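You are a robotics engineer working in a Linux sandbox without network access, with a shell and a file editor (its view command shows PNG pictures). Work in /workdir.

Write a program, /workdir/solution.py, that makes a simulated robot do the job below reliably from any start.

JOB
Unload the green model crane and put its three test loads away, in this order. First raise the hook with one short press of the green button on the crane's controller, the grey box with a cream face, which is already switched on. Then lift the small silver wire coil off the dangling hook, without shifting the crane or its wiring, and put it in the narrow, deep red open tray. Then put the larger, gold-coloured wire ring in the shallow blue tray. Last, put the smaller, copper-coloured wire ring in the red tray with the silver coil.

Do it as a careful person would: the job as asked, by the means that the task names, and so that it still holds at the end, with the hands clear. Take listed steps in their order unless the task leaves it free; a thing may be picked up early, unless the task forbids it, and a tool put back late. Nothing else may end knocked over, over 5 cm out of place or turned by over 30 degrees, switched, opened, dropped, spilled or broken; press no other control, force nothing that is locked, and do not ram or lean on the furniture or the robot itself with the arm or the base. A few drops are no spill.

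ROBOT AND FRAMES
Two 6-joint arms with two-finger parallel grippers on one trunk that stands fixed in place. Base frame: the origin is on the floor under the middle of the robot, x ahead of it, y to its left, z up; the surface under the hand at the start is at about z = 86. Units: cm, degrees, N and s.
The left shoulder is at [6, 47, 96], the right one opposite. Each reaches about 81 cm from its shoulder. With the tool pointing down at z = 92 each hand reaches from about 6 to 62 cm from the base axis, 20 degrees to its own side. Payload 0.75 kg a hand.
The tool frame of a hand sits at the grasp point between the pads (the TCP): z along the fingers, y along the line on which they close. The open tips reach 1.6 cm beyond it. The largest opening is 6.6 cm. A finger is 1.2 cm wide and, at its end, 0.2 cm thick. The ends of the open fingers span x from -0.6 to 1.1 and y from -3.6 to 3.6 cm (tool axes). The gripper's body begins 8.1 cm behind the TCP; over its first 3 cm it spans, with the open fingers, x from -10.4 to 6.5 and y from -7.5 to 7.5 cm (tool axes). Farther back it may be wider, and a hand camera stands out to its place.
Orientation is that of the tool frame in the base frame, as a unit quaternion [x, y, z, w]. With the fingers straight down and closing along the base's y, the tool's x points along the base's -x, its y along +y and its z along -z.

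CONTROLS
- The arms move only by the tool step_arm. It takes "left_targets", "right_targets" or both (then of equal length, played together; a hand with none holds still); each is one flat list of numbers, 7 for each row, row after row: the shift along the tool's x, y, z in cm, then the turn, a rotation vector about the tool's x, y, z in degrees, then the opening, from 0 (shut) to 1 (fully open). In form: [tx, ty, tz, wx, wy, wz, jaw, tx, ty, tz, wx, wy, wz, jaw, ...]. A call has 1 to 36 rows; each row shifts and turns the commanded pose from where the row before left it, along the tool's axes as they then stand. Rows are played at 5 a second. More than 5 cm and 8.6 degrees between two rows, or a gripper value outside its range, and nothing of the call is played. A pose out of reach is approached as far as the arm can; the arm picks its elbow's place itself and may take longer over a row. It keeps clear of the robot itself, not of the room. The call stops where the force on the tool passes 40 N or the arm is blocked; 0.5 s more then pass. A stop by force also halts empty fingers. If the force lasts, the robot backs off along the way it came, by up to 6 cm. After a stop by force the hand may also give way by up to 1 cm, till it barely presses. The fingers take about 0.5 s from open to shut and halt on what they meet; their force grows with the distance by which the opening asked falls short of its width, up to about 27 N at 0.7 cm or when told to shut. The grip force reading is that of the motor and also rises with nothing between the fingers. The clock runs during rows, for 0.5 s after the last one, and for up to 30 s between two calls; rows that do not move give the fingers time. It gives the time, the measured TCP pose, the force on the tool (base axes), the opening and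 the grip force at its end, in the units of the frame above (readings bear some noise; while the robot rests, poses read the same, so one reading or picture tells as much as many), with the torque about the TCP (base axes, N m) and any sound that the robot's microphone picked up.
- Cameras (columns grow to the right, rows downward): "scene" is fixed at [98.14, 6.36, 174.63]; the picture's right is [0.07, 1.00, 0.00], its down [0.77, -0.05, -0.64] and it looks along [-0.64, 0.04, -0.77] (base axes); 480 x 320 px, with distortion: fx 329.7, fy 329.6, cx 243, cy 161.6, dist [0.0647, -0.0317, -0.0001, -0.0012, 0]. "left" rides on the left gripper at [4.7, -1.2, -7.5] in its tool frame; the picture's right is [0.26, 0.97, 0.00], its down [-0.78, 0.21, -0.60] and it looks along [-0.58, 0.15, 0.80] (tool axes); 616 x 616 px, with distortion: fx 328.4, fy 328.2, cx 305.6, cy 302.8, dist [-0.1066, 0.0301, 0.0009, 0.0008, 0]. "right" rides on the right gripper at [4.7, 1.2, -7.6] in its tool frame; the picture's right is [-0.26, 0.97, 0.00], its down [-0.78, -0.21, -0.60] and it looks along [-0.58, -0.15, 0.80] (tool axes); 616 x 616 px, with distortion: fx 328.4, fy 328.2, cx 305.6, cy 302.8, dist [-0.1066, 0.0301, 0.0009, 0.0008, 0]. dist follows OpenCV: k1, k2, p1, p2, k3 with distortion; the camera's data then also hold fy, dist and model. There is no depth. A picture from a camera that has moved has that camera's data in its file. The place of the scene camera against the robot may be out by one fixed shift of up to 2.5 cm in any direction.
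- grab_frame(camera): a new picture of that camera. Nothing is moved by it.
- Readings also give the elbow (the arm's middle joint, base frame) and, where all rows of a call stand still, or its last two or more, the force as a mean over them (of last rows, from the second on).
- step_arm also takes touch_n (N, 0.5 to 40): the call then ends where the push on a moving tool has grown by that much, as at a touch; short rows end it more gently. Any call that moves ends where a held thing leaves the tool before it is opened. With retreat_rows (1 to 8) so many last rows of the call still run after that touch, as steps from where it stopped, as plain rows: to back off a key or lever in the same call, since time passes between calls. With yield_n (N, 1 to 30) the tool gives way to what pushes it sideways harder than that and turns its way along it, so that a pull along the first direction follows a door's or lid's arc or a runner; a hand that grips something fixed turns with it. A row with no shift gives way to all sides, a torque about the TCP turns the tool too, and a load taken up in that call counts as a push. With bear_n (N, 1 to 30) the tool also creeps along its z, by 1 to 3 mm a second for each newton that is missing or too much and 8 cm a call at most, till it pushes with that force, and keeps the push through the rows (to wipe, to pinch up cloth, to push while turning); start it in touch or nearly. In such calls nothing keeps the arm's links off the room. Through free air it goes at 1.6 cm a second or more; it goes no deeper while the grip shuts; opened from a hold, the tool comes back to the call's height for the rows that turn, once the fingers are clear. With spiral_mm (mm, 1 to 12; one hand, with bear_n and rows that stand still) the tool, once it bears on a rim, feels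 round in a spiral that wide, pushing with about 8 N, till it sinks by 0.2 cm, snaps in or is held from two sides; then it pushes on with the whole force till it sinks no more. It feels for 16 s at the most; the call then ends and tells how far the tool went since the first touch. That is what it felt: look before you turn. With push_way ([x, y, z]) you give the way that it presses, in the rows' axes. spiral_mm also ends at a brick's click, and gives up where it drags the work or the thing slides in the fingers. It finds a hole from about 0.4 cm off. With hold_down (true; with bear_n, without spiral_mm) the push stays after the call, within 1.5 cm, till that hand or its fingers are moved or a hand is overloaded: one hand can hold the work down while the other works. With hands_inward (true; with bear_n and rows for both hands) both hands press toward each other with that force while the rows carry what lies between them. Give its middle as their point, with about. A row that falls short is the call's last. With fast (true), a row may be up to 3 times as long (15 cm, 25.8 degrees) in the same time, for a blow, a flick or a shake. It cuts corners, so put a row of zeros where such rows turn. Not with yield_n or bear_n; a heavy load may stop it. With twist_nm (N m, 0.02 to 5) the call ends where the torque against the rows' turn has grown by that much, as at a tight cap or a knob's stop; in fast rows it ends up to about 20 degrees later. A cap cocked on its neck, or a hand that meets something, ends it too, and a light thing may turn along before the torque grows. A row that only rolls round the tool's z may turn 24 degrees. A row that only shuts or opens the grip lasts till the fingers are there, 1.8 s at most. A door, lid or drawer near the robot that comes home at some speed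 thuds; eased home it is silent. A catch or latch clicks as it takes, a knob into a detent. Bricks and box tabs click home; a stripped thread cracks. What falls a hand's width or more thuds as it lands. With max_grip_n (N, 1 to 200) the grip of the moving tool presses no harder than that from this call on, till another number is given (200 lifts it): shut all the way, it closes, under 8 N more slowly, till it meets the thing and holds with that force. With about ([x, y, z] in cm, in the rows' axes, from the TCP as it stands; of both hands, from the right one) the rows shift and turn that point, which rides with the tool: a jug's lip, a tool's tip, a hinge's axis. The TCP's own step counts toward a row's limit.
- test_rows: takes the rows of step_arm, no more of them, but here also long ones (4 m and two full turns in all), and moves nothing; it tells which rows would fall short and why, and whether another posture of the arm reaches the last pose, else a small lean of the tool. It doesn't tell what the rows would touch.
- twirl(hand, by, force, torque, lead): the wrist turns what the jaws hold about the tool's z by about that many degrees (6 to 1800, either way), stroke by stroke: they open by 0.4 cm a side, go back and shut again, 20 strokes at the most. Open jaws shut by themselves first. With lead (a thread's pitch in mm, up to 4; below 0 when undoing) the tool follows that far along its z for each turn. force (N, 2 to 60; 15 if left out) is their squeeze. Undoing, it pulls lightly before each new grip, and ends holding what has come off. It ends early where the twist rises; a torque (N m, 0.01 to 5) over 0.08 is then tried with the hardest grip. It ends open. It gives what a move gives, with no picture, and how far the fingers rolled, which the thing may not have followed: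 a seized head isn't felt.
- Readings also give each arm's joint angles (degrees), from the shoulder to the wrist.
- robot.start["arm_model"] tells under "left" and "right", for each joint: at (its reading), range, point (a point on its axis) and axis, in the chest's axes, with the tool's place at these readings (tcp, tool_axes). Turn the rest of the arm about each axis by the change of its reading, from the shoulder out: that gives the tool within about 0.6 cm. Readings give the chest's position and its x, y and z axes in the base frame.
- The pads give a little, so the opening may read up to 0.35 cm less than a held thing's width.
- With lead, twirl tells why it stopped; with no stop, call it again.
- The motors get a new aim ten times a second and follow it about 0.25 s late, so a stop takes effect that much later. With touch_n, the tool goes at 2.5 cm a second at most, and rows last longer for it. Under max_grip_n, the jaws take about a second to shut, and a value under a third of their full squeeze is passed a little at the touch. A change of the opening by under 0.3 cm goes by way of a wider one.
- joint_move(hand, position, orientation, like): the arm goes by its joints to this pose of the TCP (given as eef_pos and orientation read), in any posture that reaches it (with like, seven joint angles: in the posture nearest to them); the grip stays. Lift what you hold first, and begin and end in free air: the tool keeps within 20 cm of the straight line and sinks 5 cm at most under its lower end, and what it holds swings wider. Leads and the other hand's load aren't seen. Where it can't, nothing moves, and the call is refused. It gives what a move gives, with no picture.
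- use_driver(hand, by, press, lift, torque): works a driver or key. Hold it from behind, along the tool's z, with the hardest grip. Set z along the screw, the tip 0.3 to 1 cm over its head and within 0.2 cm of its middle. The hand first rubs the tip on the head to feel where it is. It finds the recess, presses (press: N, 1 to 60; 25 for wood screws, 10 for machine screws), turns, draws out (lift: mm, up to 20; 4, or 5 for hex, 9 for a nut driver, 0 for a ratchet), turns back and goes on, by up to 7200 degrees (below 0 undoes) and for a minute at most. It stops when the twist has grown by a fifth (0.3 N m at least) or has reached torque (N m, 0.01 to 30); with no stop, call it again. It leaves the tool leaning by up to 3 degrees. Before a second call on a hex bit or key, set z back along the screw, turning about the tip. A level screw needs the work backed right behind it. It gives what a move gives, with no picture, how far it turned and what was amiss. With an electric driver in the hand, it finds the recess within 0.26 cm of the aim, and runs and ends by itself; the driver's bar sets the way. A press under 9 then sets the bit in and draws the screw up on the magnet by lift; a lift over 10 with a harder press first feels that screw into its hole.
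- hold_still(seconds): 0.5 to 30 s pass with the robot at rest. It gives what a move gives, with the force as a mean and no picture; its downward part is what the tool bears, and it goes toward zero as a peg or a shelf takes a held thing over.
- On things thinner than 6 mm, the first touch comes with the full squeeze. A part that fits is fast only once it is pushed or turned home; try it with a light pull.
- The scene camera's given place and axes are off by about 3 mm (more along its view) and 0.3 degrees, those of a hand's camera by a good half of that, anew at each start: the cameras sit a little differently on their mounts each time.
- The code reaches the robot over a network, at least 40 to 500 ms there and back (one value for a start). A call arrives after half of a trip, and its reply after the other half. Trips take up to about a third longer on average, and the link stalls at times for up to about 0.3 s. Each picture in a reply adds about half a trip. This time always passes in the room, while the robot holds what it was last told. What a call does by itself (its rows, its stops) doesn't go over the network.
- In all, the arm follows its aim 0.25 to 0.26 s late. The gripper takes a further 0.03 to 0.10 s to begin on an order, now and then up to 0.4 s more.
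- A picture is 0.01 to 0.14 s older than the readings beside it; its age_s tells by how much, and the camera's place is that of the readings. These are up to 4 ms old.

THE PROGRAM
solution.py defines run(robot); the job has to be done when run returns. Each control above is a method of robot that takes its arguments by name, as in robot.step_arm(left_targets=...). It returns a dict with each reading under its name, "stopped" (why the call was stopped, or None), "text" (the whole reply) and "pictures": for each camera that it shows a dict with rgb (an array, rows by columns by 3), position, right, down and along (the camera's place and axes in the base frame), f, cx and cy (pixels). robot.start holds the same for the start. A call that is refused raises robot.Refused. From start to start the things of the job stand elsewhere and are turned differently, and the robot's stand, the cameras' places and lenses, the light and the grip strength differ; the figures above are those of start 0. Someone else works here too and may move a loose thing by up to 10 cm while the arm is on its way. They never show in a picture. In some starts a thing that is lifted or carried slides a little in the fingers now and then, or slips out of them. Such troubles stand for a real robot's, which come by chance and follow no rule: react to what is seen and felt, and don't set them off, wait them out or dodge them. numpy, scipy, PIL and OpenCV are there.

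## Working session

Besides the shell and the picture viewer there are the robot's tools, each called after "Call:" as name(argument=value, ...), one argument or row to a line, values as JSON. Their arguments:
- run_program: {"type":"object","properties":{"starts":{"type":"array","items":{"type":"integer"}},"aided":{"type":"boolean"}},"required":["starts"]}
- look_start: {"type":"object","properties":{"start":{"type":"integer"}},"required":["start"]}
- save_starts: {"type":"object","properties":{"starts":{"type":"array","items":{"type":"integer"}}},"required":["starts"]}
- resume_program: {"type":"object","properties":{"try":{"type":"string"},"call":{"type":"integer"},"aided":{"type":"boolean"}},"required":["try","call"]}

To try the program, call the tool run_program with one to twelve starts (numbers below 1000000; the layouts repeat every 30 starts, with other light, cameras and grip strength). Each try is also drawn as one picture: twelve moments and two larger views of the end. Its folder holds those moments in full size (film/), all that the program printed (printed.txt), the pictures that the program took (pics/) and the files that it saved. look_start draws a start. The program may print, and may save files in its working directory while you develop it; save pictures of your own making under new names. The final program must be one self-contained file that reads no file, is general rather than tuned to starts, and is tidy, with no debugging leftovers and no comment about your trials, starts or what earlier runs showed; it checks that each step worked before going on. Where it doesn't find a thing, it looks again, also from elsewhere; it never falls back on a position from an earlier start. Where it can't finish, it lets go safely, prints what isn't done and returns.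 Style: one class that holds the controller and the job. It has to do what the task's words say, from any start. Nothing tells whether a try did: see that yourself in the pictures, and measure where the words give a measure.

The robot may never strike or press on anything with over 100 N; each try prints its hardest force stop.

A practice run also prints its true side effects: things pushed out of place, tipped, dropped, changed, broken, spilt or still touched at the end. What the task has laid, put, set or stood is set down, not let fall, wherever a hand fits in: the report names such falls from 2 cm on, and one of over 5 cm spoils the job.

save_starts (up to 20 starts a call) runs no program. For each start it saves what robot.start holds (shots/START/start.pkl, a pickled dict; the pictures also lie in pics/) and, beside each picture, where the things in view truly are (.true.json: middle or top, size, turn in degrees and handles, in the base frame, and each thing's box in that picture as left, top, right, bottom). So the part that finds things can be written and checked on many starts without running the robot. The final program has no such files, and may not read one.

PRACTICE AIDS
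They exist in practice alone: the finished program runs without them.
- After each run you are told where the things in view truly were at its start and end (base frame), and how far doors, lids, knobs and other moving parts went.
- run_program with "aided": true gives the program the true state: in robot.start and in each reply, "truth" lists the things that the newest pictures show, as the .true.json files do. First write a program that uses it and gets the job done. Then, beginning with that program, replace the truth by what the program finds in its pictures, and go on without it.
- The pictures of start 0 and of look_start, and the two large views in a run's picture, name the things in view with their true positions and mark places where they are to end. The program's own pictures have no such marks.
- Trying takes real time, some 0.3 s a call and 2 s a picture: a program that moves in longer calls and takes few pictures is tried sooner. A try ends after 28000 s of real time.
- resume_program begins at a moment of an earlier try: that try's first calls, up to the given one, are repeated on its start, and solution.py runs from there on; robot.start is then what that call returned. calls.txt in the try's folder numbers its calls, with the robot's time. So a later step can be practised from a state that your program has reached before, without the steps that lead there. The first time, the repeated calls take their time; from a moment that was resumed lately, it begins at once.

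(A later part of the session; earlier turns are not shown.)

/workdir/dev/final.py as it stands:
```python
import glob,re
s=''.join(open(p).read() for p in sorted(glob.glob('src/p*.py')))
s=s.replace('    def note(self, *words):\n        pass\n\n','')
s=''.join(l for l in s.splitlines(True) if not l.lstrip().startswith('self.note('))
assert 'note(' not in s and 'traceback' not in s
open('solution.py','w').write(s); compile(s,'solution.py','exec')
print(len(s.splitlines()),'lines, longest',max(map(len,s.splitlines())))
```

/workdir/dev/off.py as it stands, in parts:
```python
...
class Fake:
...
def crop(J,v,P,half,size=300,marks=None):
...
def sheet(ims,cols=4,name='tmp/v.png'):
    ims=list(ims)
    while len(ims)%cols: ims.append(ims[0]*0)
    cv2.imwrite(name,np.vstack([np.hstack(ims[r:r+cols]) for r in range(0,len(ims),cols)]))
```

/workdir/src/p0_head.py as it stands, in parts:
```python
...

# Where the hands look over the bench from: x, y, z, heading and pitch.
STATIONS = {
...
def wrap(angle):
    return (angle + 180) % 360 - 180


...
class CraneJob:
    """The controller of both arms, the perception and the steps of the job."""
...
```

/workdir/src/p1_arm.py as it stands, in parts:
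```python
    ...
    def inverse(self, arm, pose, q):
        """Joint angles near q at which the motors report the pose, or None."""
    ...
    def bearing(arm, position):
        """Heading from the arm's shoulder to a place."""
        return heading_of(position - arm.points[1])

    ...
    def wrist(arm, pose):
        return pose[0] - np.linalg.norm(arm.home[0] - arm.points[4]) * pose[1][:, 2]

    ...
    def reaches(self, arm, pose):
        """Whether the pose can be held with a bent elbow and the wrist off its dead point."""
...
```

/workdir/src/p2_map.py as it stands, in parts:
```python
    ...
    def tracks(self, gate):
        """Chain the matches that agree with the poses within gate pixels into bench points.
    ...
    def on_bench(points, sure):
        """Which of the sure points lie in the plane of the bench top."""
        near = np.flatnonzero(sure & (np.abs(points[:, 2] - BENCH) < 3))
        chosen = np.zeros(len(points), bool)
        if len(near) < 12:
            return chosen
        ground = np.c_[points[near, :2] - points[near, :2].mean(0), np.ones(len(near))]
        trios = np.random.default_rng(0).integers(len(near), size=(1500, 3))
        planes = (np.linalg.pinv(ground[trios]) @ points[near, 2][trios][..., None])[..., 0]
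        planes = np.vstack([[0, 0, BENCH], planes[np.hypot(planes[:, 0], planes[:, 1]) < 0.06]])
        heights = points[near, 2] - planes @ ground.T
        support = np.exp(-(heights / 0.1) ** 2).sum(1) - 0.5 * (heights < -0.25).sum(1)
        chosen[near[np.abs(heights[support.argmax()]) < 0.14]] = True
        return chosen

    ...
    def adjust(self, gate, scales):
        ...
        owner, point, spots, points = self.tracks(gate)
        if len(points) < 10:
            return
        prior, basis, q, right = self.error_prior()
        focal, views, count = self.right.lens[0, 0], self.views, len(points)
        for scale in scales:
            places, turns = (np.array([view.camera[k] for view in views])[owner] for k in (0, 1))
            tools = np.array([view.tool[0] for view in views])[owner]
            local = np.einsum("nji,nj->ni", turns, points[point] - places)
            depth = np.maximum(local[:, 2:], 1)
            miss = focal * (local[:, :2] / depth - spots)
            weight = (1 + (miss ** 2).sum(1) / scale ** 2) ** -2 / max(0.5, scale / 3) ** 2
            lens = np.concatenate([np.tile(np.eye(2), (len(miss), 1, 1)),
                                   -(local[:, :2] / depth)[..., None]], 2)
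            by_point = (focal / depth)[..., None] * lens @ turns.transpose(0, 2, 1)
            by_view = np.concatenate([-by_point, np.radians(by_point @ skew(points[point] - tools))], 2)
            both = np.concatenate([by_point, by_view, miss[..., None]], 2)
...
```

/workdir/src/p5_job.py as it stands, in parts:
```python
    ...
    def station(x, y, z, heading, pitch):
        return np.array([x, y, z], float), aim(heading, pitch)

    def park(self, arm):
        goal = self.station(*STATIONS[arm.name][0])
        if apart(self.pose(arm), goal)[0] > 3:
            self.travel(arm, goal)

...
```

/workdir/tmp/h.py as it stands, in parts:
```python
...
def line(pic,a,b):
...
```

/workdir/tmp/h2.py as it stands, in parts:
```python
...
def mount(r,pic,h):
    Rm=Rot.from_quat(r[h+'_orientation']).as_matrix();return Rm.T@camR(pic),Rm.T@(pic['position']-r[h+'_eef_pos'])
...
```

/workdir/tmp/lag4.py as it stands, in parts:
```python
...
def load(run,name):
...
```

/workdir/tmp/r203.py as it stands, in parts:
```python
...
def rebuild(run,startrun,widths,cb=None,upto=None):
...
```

View /workdir/tmp/v.png

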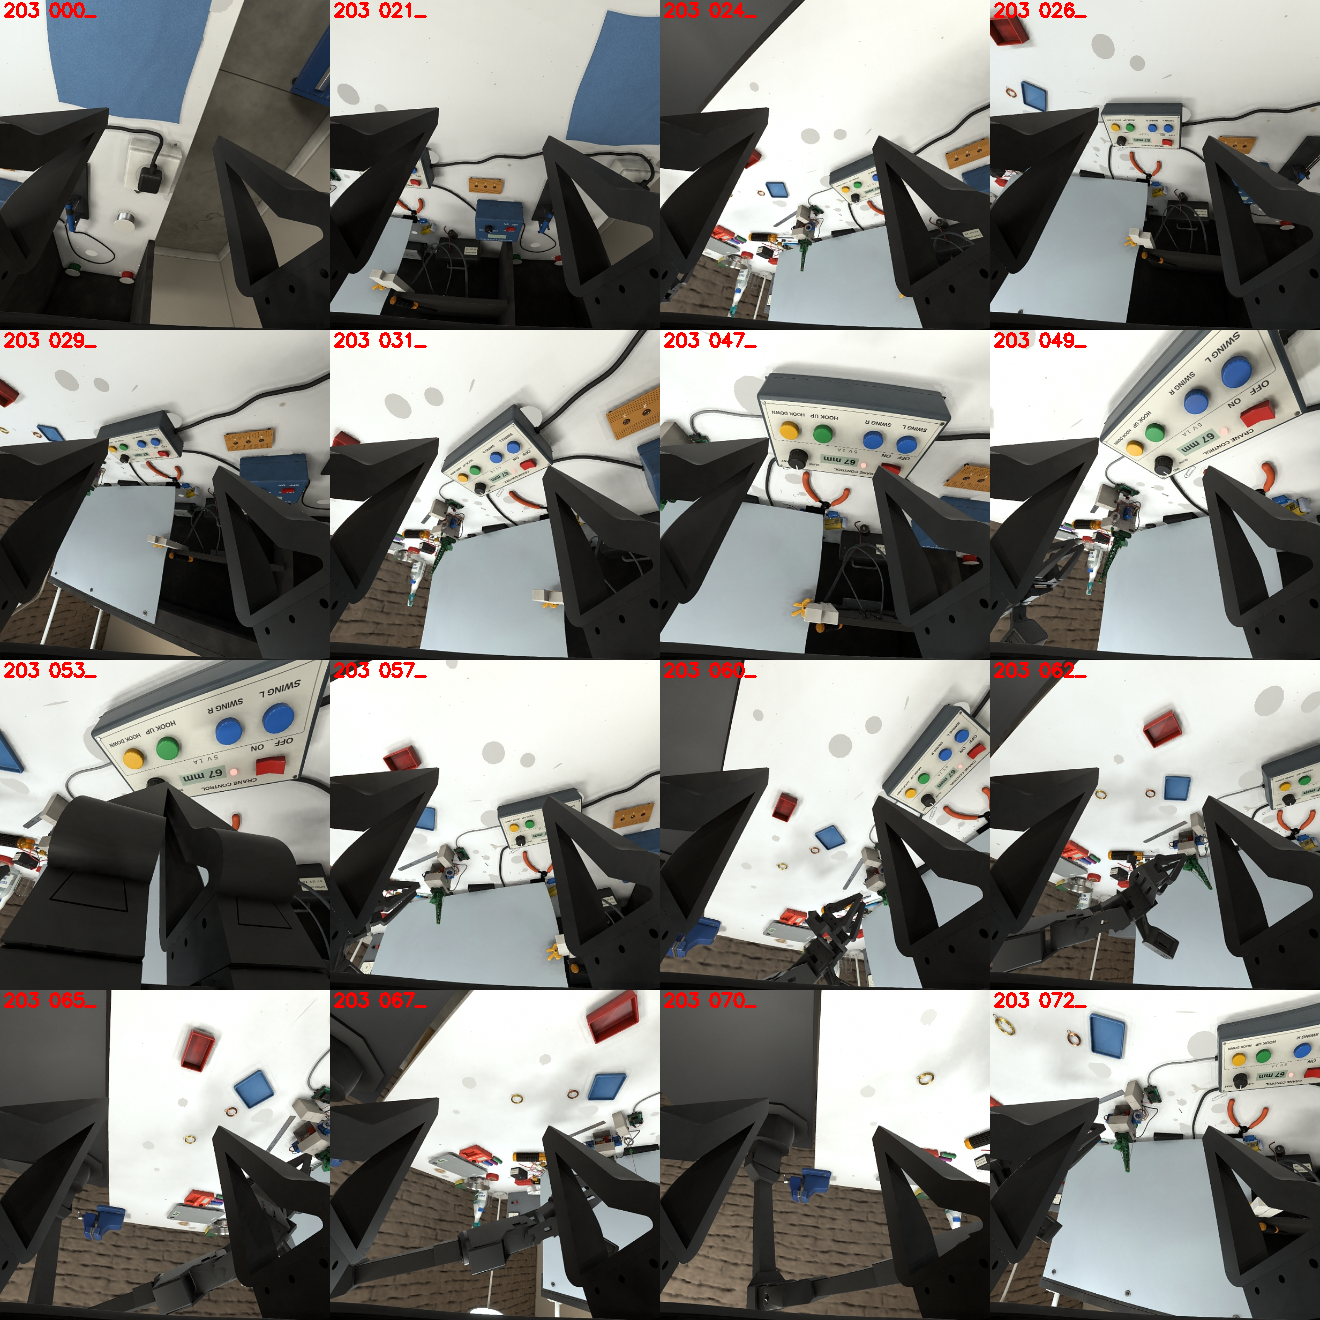

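```bash
cd /workdir; cat > tmp/plot.py <<'E'
def plot(p,s,c,title):
    A=np.full((300,340,3),255,np.uint8);Bm=A.copy()
    col=cv2.applyColorMap(np.clip((p[:,2]-83)/9*255,0,255).astype(np.uint8)[:,None],cv2.COLORMAP_JET)[:,0]
    for z in range(80,97,2): cv2.line(Bm,(0,int((96-z)*17)),(339,int((96-z)*17)),(0,0,0) if z==86 else (220,220,220))
    for k in np.flatnonzero(s):
        u=int((p[k,1]+70)*2.3);cv2.circle(A,(u,int((110-p[k,0])*3)),2 if c[k] else 1,(0,0,0) if c[k] else col[k].tolist(),-1)
        cv2.circle(Bm,(u,int((96-p[k,2])*17)),1,(0,0,255) if c[k] else (160,90,0),-1)
    cv2.putText(A,f'{title} flat {c.sum()} sure {s.sum()}',(3,14),0,0.5,(0,0,255),1);return [A,Bm]
E
cat > tmp/r203b.py <<'E'
exec(open('tmp/r203.py').read().split("if __name__")[0]);exec(open('tmp/plot.py').read())
orig=CraneJob.on_bench;last={};ims=[]
def spy(points,sure):
    c=orig(points,sure);last['x']=(points.copy(),sure.copy(),c);return c
CraneJob.on_bench=staticmethod(spy)
show=(5,6,7,8,10,14,15,17)
def cb(J,i,v):
    if i in show: ims.extend(plot(*last['x'],i))
    if 6<=i<=10 or i>14: print(i,{o.number:len(J.matches[v.number,o.number][0]) for o in J.views if (v.number,o.number) in J.matches})
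J=rebuild('036_start203','037_start203',{'035':3.5,'038':3.5,'040':3.5,'043':3.5,'053':0},cb,18)
sheet(ims)
E
python tmp/r203b.py
```

```text
6 {0: 14, 1: 10, 2: 9, 3: 9, 4: 7, 5: 16}
7 {0: 10, 1: 13, 2: 11, 3: 18, 4: 8, 5: 17, 6: 17}
8 {0: 7, 1: 11, 2: 13, 3: 15, 4: 10, 5: 20, 6: 37, 7: 35}
9 {0: 10, 1: 8, 2: 11, 3: 13, 4: 13, 5: 15, 6: 49, 7: 30, 8: 40}
10 {0: 11, 1: 14, 2: 14, 3: 19, 4: 13, 6: 20, 7: 57, 8: 43, 9: 71}
15 {3: 14, 4: 15, 6: 14, 7: 21, 8: 43, 9: 16, 10: 28, 11: 11, 12: 13}
16 {3: 17, 6: 14, 7: 37, 8: 30, 9: 20, 10: 132, 11: 16, 12: 16, 15: 36}
17 {3: 9, 6: 11, 7: 13, 8: 25, 9: 8, 10: 26, 11: 12, 15: 49, 16: 83}
```

View /workdir/tmp/v.png

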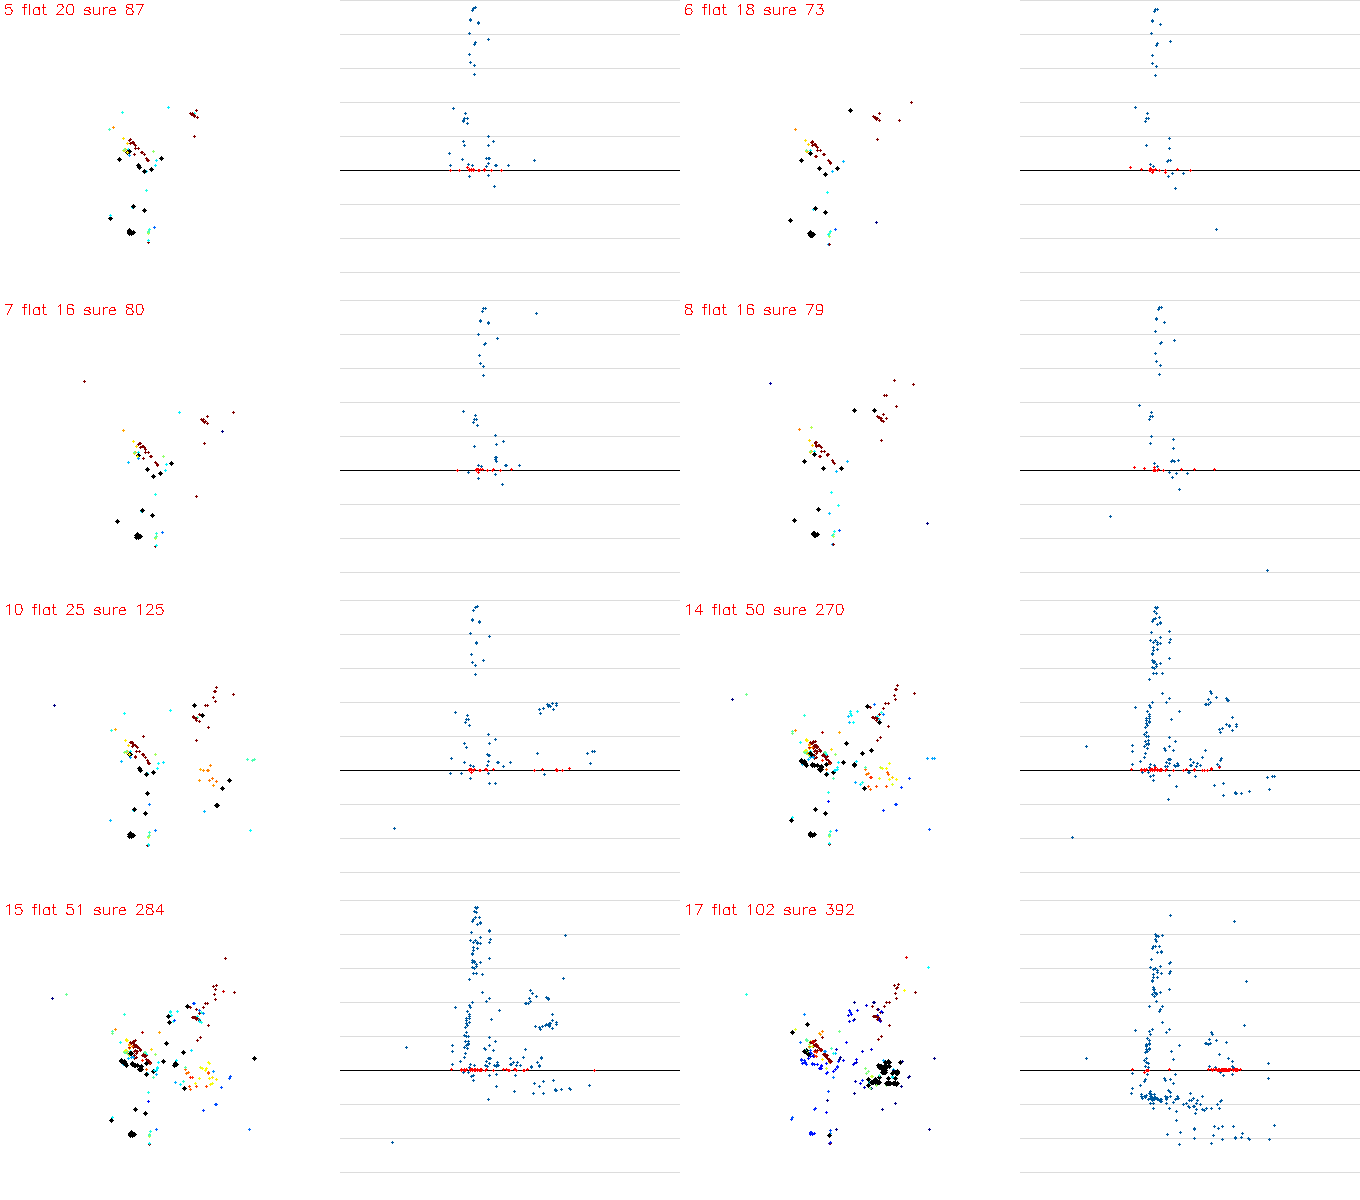

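```bash
cd /workdir; python - <<'E'
import json,glob
for f in glob.glob('shots/23/pics/*.true.json')[:3]:
    for t in json.load(open(f))['things']:
        if 'hook' in t['name']: print(t)
E
```

```text
{'name': 'hook up button', 'centre': [49.2, 15.0, 90.3], 'handles': [[49.2, 15.0, 90.6]], 'moves': 'slides', 'axis': [0.0, 0.0, -1.0], 'now': -0.0, 'shut_open': [0.0, 0.3], 'box': [175, 244, 182, 251]}
{'name': 'hook up button', 'centre': [49.2, 15.0, 90.3], 'handles': [[49.2, 15.0, 90.6]], 'moves': 'slides', 'axis': [0.0, 0.0, -1.0], 'now': -0.0, 'shut_open': [0.0, 0.3]}
{'name': 'hook up button', 'centre': [49.2, 15.0, 90.3], 'handles': [[49.2, 15.0, 90.6]], 'moves': 'slides', 'axis': [0.0, 0.0, -1.0], 'now': -0.0, 'shut_open': [0.0, 0.3]}
```

```bash
cd /workdir; python - <<'E'
s=open('tmp/maps.py').read()
import re
s=re.sub(r"    B=np.array\(T\['hook up button'\].*\n","    B=np.array(T['hook up button']['handles'][0])\n",s).replace("K=B+[8.1,-20.5,3.8]","K=B+[8.1,-20.5,3.5]")
open('tmp/maps.py','w').write(s)
E
time python tmp/maps.py base
```

```text
61
028_start162 10 [-0.22  0.22  0.4 ] 14 [-0.16  0.19  0.2 ] k [ 0.    0.23 -0.35] 17 [0.01 0.14 0.36] k2 [ 0.15  0.2  -0.33]
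028_start164 10 [0.05 0.04 0.36] 14 [ 0.27 -0.02  0.23] k [ 0.36  0.32 -0.29] 17 [0.19 0.03 0.46] k2 [ 0.41  0.23 -0.28]
029_start153 10 [nan nan nan] 14 [-0.49 -0.28  0.19] k [-0.15 -0.14 -0.31] 17 [-1.17  0.17  0.11] k2 [-0.06 -0.3  -0.31]
029_start90 10 [-0.38  0.05  0.06] 14 [-0.2   0.02  0.31] k [-0.11  0.04 -0.29] 17 [-0.    0.07  0.48] k2 [ 0.   -0.02 -0.32]
031_start173 10 [-1.1  -0.51  0.38] 14 [-1.03 -0.39  0.36] k [-0.95 -0.47 -0.3 ] 17 [-1.14 -0.39  0.42] k2 [-1.08 -0.5  -0.29]
031_start174 10 [-1.54  0.27  0.24] 14 [-1.43  0.67  0.31] k [-0.87 -0.68 -0.36] 17 [-1.39  0.54  0.28] k2 [-0.77 -0.59 -0.38]
031_start179 10 [-0.63  1.02  0.46] 14 [-0.85  1.2  -0.03] k [-0.41  0.85 -0.27] 17 [-0.14  0.81 -0.4 ] k2 [-0.18  0.54 -0.28]
035_start196 10 [nan nan nan] 14 [-0.47 -1.44  0.03] k [-0.16 -1.11 -0.34] 17 [-1.56 -0.62  0.21] k2 [-0.15 -1.22 -0.32]
035_start198 10 [nan nan nan] 14 [ 0.35 -0.67 -0.01] k [ 0.18 -0.63 -0.31] 17 [ 0.33 -0.69  0.99] k2 [ 0.1  -0.45 -0.29]
036_start200 10 [ 0.62 -0.84  0.56] 14 [ 0.91 -1.02 -0.69] k [-0.03 -0.19 -0.29] 17 [ 0.19 -0.88  0.14] k2 [-0.18 -0.99 -0.28]
036_start203 10 [ 0.47  1.79 -0.17] 14 [ 1.2   1.44 -1.42] k [-1.62  0.64 -0.32] 17 [nan nan nan] k2 [-1.36  0.78 -2.13]
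10 nan 3 mean [-0.22  0.09  0.18] sd [0.44 0.54 0.16] max z 0.46
14 nan 0 mean [-0.16  0.07  0.09] sd [0.47 0.53 0.25] max z 1.55
17 nan 1 mean [-0.12  0.06  0.15] sd [0.47 0.43 0.18] max z 0.86
k nan 0 mean [-0.11  0.09 -0.31] sd [0.4  0.53 0.03] max z 0.1
k2 nan 0 mean [-0.07  0.06 -0.34] sd [0.39 0.52 0.23] max z 1.82
button-block sd [0.29 0.24 0.18] max [1.41 1.13 1.29]
real	7m9.972s
user	12m45.766s
sys	1m12.106s
```

```bash
cd /workdir; cp -r src tmp/src_v3; python - <<'E'
s=open('src/p2_map.py').read()
old='''        """Which of the sure points lie in the plane of the bench top."""
'''
new='''        """Which of the sure points lie in the plane of the bench top.

        Crowded points share their votes, so that a small printed face cannot pass for the bench.
        """
'''
assert old in s;s=s.replace(old,new)
old='''        support = np.exp(-(heights / 0.1) ** 2).sum(1) - 0.5 * (heights < -0.25).sum(1)
'''
new='''        crowd = cKDTree(points[near]).query_ball_point(points[near], 2.5, return_length=True)
        support = (np.exp(-(heights / 0.1) ** 2) - 0.5 * (heights < -0.25)) @ crowd ** -float(__import__("os").environ.get("POW", 0.5))
'''
assert old in s;s=s.replace(old,new);open('src/p2_map.py','w').write(s)
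s=open('tmp/maps.py').read()
s=s.replace("R=runs();print(len(R))","R=runs()\n    if len(sys.argv)>2: R=[r for r in R if r in '028_start162 028_start164 029_start153 029_start90 031_start173 031_start174 031_start179 035_start196 035_start198 036_start200 036_start203 037_start203'.split()]\n    print(len(R))")
s=s.replace("if not abs(o[17][2])<0.35 or","if len(sys.argv)>2 or not abs(o[17][2]-0.15)<0.35 or")
open('tmp/maps.py','w').write(s)
E
POW=0.5 python tmp/maps.py p5 few; POW=1 python tmp/maps.py p10 few
```

```text
12
028_start162 10 [-0.23  0.23  0.39] 14 [-0.22  0.23  0.29] k [-0.04  0.19 -0.31] 17 [0.1  0.2  0.22] k2 [ 0.13  0.16 -0.37]
028_start164 10 [0.07 0.06 0.36] 14 [ 0.22 -0.05  0.23] k [ 0.36  0.35 -0.29] 17 [0.19 0.03 0.46] k2 [ 0.41  0.23 -0.28]
029_start153 10 [nan nan nan] 14 [-0.49 -0.29  0.19] k [-0.15 -0.15 -0.31] 17 [-1.22  0.16  0.07] k2 [-0.08 -0.29 -0.31]
029_start90 10 [-0.36  0.07  0.25] 14 [-0.16  0.02  0.28] k [-0.06  0.12 -0.33] 17 [-0.    0.07  0.49] k2 [ 0.   -0.02 -0.32]
031_start173 10 [-1.01 -0.44  0.35] 14 [-1.08 -0.37  0.39] k [-0.98 -0.49 -0.3 ] 17 [-1.15 -0.4   0.43] k2 [-1.09 -0.49 -0.28]
031_start174 10 [-1.55  0.28  0.25] 14 [-1.47  0.69  0.32] k [-0.87 -0.64 -0.37] 17 [-1.43  0.57  0.28] k2 [-0.82 -0.62 -0.38]
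031_start179 10 [-0.52  1.01  0.46] 14 [-0.49  0.73  0.34] k [-0.1   0.79 -0.22] 17 [-0.09  0.59 -0.24] k2 [ 0.03  0.54 -0.3 ]
035_start196 10 [nan nan nan] 14 [-0.47 -1.46  0.03] k [-0.16 -1.13 -0.34] 17 [-1.58 -0.7   0.2 ] k2 [-0.13 -1.2  -0.32]
035_start198 10 [nan nan nan] 14 [ 0.35 -0.67 -0.01] k [ 0.18 -0.63 -0.31] 17 [ 0.3  -0.62  0.96] k2 [ 0.04 -0.46 -0.3 ]
036_start200 10 [ 0.57 -0.8   0.43] 14 [ 0.74 -1.06  0.37] k [ 0.02  0.17 -0.08] 17 [ 0.76 -0.92  0.18] k2 [ 0.07 -0.58 -0.2 ]
036_start203 10 [ 0.46  1.79 -0.17] 14 [ 1.02  1.52 -1.06] k [-1.63  0.53 -0.27] 17 [ 1.2   1.45 -1.22] k2 [-1.51  0.49 -0.28]
037_start203 10 [-0.67 -0.36  0.1 ] 14 [-0.46 -0.31  0.07] k [-0.56 -0.44 -0.3 ] 17 [-0.39 -0.32 -0.  ] k2 [-0.59 -0.38 -0.3 ]
10 nan 3 mean [-0.36  0.2   0.27] sd [0.64 0.74 0.19] max z 0.52
14 nan 0 mean [-0.21 -0.09  0.12] sd [0.68 0.78 0.38] max z 1.32
17 nan 0 mean [-0.27  0.01  0.15] sd [0.85 0.63 0.5 ] max z 1.44
k nan 0 mean [-0.33 -0.11 -0.29] sd [0.55 0.54 0.07] max z 0.22
k2 nan 0 mean [-0.29 -0.22 -0.3 ] sd [0.55 0.49 0.04] max z 0.1
button-block sd [0.99 0.45 0.51] max [2.71 1.19 1.26]
12
028_start162 10 [-0.24  0.23  0.37] 14 [-0.15  0.5   0.44] k [-0.02  0.09 -0.28] 17 [-0.12  0.21  0.37] k2 [ 0.1   0.17 -0.31]
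028_start164 10 [-0.01  0.03  0.36] 14 [ 0.22 -0.05  0.23] k [ 0.36  0.36 -0.29] 17 [ 0.15 -0.01  0.48] k2 [ 0.43  0.22 -0.27]
029_start153 10 [nan nan nan] 14 [-0.49 -0.28  0.19] k [-0.15 -0.14 -0.31] 17 [-1.15  0.2   0.11] k2 [-0.05 -0.32 -0.31]
029_start90 10 [-0.36  0.07  0.27] 14 [-0.18  0.01  0.29] k [-0.09  0.05 -0.33] 17 [0.   0.07 0.48] k2 [ 0.01 -0.01 -0.31]
031_start173 10 [-1.02 -0.58  0.35] 14 [-0.61 -0.46  0.47] k [-0.61 -0.2  -0.3 ] 17 [-0.9  -0.51  0.97] k2 [-0.88 -0.31 -0.22]
031_start174 10 [-1.55  0.28  0.25] 14 [-1.47  0.68  0.32] k [-0.88 -0.64 -0.37] 17 [-1.41  0.6   0.29] k2 [-0.83 -0.63 -0.35]
031_start179 10 [-0.59  1.    0.45] 14 [-0.86  1.18  0.02] k [-0.44  0.81 -0.25] 17 [-0.15  0.74 -0.38] k2 [-0.13  0.56 -0.29]
035_start196 10 [nan nan nan] 14 [-0.46 -1.31  0.09] k [-0.14 -1.02 -0.32] 17 [-1.58 -0.7   0.19] k2 [-0.13 -1.21 -0.32]
035_start198 10 [nan nan nan] 14 [ 0.22 -0.62 -0.1 ] k [ 0.09 -0.55 -0.3 ] 17 [ 0.36 -0.65  0.91] k2 [ 0.13 -0.48 -0.31]
036_start200 10 [ 0.77 -0.83  0.42] 14 [ 0.83 -1.09  0.35] k [ 0.1  -0.2  -0.16] 17 [ 0.17 -0.84  0.12] k2 [-0.22 -0.98 -0.29]
036_start203 10 [ 0.47  1.79 -0.17] 14 [ 1.    1.51 -1.14] k [-1.79  0.54 -0.49] 17 [ 0.91  1.43 -0.54] k2 [-1.55  0.31 -0.23]
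037_start203 10 [-0.68 -0.35  0.11] 14 [-0.46 -0.31  0.07] k [-0.57 -0.44 -0.3 ] 17 [-0.62 -0.3  -0.01] k2 [-0.74 -0.53 -0.31]
10 nan 3 mean [-0.36  0.18  0.27] sd [0.68 0.76 0.18] max z 0.52
14 nan 0 mean [-0.2  -0.02  0.1 ] sd [0.66 0.82 0.41] max z 1.35
17 nan 0 mean [-0.36  0.02  0.25] sd [0.74 0.65 0.43] max z 0.78
k nan 0 mean [-0.34 -0.11 -0.31] sd [0.55 0.5  0.07] max z 0.19
k2 nan 0 mean [-0.32 -0.27 -0.29] sd [0.54 0.51 0.04] max z 0.09
button-block sd [0.91 0.46 0.43] max [2.46 1.22 1.22]
```

```bash
cd /workdir; cat > tmp/ties.py <<'E'
exec(open('tmp/maps.py').read().split("def one")[0])
run=sys.argv[1];upto=int(sys.argv[2])
def cb(J,i,v):
    if i>=5:
        owner,point,spots,points=J.tracks(1.5)
        left=np.array([w.arm is J.left for w in J.views])[owner]
        P,R=(np.array([w.camera[k] for w in J.views])[owner] for k in (0,1));loc=np.einsum('nji,nj->ni',R,points[point]-P);miss=328*np.linalg.norm(loc[:,:2]/loc[:,2:]-spots,axis=1)
        n=len(points);good=np.bincount(point,miss>2,n)==0;both=(np.bincount(point,left,n)>0)&(np.bincount(point,~left,n)>0);cnt=np.bincount(point,minlength=n)
        print(i,'err',v.error,'right5',J.all[5].error[:3],'cross good',(good&both).sum(),'of which >2 views',(good&both&(cnt>2)).sum(),'own good',(good&~both).sum())
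        J.last=(owner,point,spots,points,np.flatnonzero(good&both))
J=rebuild(run,cb,upto)
owner,point,spots,points,ties=J.last;ims=[]
for t in ties[:60]:
    obs=np.flatnonzero(point==t);a=[o for o in obs if J.views[owner[o]].arm is J.right][0];b=[o for o in obs if J.views[owner[o]].arm is J.left][0]
    im=np.hstack([crop(J,J.views[owner[o]],points[t],np.linalg.norm(points[t]-J.views[owner[o]].camera[0])*0.07,110)[:, :] for o in (a,b)])
    im[:18]=255;cv2.putText(im,f'{points[t].round(0)} n{len(obs)} {owner[a]}/{owner[b]}',(2,13),0,0.42,(0,0,255),1);cv2.circle(im,(55,55),2,(0,255,255));cv2.circle(im,(165,55),2,(0,255,255));ims.append(np.pad(im,((0,2),(0,4),(0,0))))
sheet(ims,6)
E
POW=0.5 python tmp/ties.py 037_start203 15;POW=0.5 python tmp/ties.py 036_start203 15
```

```text
5 err [-0.74 -0.51 -0.5  -2.09  1.5   2.03] right5 [-0.74 -0.51 -0.5 ] cross good 0 of which >2 views 0 own good 289
6 err [ 1.03 -1.08 -3.42 -3.72 -2.79  0.92] right5 [-0.03 -1.4  -0.57] cross good 4 of which >2 views 0 own good 288
7 err [ 1.98 -0.12 -2.77 -0.78 -1.84  0.79] right5 [-0.21 -0.9  -0.54] cross good 6 of which >2 views 3 own good 289
8 err [ 0.23  0.29 -0.85 -0.07 -0.18 -0.74] right5 [-0.75 -0.48 -0.51] cross good 10 of which >2 views 4 own good 325
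9 err [-0.48  0.04 -0.31  0.08 -0.64 -1.92] right5 [-0.67 -0.73 -0.45] cross good 13 of which >2 views 6 own good 348
10 err [-0.49 -0.2  -0.27 -0.65  0.02 -1.92] right5 [-0.64 -0.71 -0.42] cross good 16 of which >2 views 7 own good 384
11 err [-0.04 -1.21 -0.23 -3.2   0.05 -0.44] right5 [-0.66 -0.78 -0.45] cross good 16 of which >2 views 6 own good 426
12 err [-0.05 -1.08 -0.55 -3.37  0.08 -0.07] right5 [-0.65 -0.76 -0.44] cross good 16 of which >2 views 7 own good 501
13 err [-0.68 -0.22 -0.46 -1.57  0.5   2.59] right5 [-0.58 -0.65 -0.37] cross good 18 of which >2 views 6 own good 520
14 err [-0.44 -0.4  -0.7  -2.64  0.87  1.94] right5 [-0.56 -0.65 -0.37] cross good 17 of which >2 views 6 own good 596
5 err [-0.73 -0.62 -0.55 -1.71  1.49  2.  ] right5 [-0.73 -0.62 -0.55] cross good 0 of which >2 views 0 own good 298
6 err [ 0.55  0.44 -3.14  3.5   0.58 -0.74] right5 [-1.13 -0.13 -0.58] cross good 5 of which >2 views 0 own good 298
7 err [ 2.82 -3.51 -5.58  2.97 -1.67  3.3 ] right5 [-1.44  2.51 -0.56] cross good 7 of which >2 views 2 own good 298
8 err [ 1.72 -0.16 -3.52  0.46 -0.83  1.65] right5 [-1.23  1.08 -0.47] cross good 8 of which >2 views 3 own good 329
9 err [ 0.    0.94 -0.61  1.76 -0.24  0.86] right5 [-1.63 -0.1  -0.61] cross good 10 of which >2 views 5 own good 374
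10 err [ 0.42  1.17 -0.15  1.54  0.49  0.18] right5 [-1.37 -0.83 -0.67] cross good 9 of which >2 views 5 own good 438
11 err [-1.1  -0.69 -0.04 -1.58  0.4   0.78] right5 [-1.39 -0.7  -0.84] cross good 8 of which >2 views 5 own good 476
12 err [-0.93 -0.16 -0.46 -3.14  0.23  0.84] right5 [-1.29 -0.12 -0.47] cross good 8 of which >2 views 4 own good 544
13 err [-1.53  0.78 -0.47 -1.23  0.48  3.62] right5 [-1.28  0.05 -0.5 ] cross good 7 of which >2 views 3 own good 571
14 err [-1.42  0.42 -0.68 -2.31  0.87  2.89] right5 [-1.3  -0.1  -0.48] cross good 7 of which >2 views 3 own good 647
```

View /workdir/tmp/v.png

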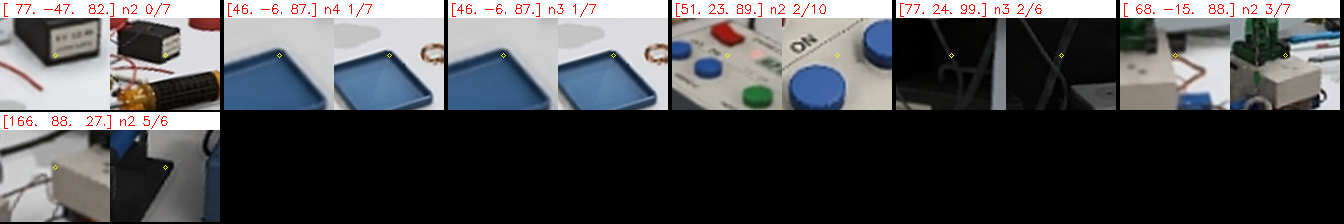

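```bash
cd /workdir; python - <<'E'
s=open('src/p2_map.py').read()
old='''@ crowd ** -float(__import__("os").environ.get("POW", 0.5))'''
assert old in s;s=s.replace(old,"@ crowd ** -0.5");open('src/p2_map.py','w').write(s)
s=open('src/p0_head.py').read()
old=s[s.index('# Where the hands look over'):s.index('SWEEP = ')]
new='''# Where the hands look over the bench from: x, y, z, heading and pitch. The left hand's first
# view nearly repeats one of the right's, which ties both into one map.
STATIONS = {
    "right": [(30, -24, 104, 0, 88), (24, -20, 103, 35, 90), (28, -9, 104, 50, 85),
              (32, -6, 104, 5, 70), (35, -17, 102, 25, 80), (37, -27, 103, 45, 65)],
    "left": [(32, 2, 104, -12, 72), (37, 20, 104, -15, 72), (28, 24, 104, -50, 85),
             (43, 28, 102, -55, 72), (37, 34, 101, -35, 55), (30, 38, 107, -10, 85)]}
PARKING = {"right": STATIONS["right"][0], "left": STATIONS["left"][-1]}
'''
s=s.replace(old,new);open('src/p0_head.py','w').write(s)
s=open('src/p5_job.py').read()
old='goal = self.station(*STATIONS[arm.name][0])'
assert old in s;s=s.replace(old,'goal = self.station(*PARKING[arm.name])');open('src/p5_job.py','w').write(s)
E
grep -n "STATIONS\|views\[12\|12 +" src/*.py
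python - <<'E'
import os;os.chdir('/workdir')
exec(open('dev/off.py').read())
f=Fake();f.start=pickle.load(open('runs/037_start203/start.pkl','rb'));J=CraneJob(f)
for a in (J.right,J.left):
    for s in STATIONS[a.name]:
        p=J.station(*s);q=a.zero.copy();q[0]+=a.axes[0,2]*wrap(J.bearing(a,J.wrist(a,p))-J.bearing(a,a.home[0]));q[5]=0
        print(a.name,s,J.reaches(a,p),J.inverse(a,p,q),'cam',p[0]+p[1]@a.mount[0],(p[1]@a.mount[1])[:,2])
E
python dev/final.py
```

```text
src/p0_head.py:43:STATIONS = {
src/p0_head.py:48:PARKING = {"right": STATIONS["right"][0], "left": STATIONS["left"][-1]}
src/p2_map.py:116:            del self.views[12 + np.argmin([len(other.spots) for other in self.views[12:-6]])]
src/p5_job.py:20:            for station in STATIONS[arm.name]:
right (30, -24, 104, 0, 88) True [ 44.59  -5.87 100.62  -1.38  83.86  44.67] cam [ 25.01 -22.75 111.33] [ 0.6  -0.16 -0.78]
right (24, -20, 103, 35, 90) True [ 56.27  -6.23 102.91   0.02  83.36  21.22] cam [ 19.41 -21.69 110.5 ] [ 0.56  0.2  -0.8 ]
right (28, -9, 104, 50, 85) True [60.31 12.3  77.97 -0.89 84.86 10.31] cam [ 23.59 -12.31 111.06] [ 0.53  0.39 -0.75]
right (32, -6, 104, 5, 70) True [ 64.56  17.57  72.48 -17.38  79.99  61.05] cam [ 24.91  -5.37 109.43] [ 0.83 -0.08 -0.56]
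right (35, -17, 102, 25, 80) True [47.79  5.38 91.58 -3.99 73.89 23.54] cam [ 29.07 -18.39 108.56] [ 0.71  0.16 -0.69]
right (37, -27, 103, 45, 65) True [ 29.25 -12.7  113.19   7.98  55.64 -18.9 ] cam [ 30.84 -31.39 107.79] [ 0.72  0.5  -0.48]
left (32, 2, 104, -12, 72) True [ 65.43  25.2   60.23 -14.41  83.84  53.59] cam [ 25.08   2.16 109.76] [ 0.81 -0.02 -0.59]
left (37, 20, 104, -15, 72) True [45.39 -0.23 96.01 -9.62 68.87 32.61] cam [ 30.1   20.52 109.76] [ 0.81 -0.06 -0.59]
left (28, 24, 104, -50, 85) True [ 46.02 -10.8  105.93   0.36  79.92  -4.06] cam [ 23.59  27.26 111.14] [ 0.53 -0.4  -0.75]
left (43, 28, 102, -55, 72) True [ 22.61   1.36  97.93  10.44  65.76 -35.48] cam [ 38.05  32.84 107.76] [ 0.58 -0.57 -0.59]
left (37, 34, 101, -35, 55) True [ 16.53 -22.87 129.5   16.08  40.95 -27.63] cam [ 29.56  37.65 104.52] [ 0.85 -0.41 -0.33]
left (30, 38, 107, -10, 85) True [ 21.29 -22.62 110.87  -0.96  86.89  11.27] cam [ 24.53  37.66 114.14] [ 0.66  0.04 -0.75]
1468 lines, longest 107
```

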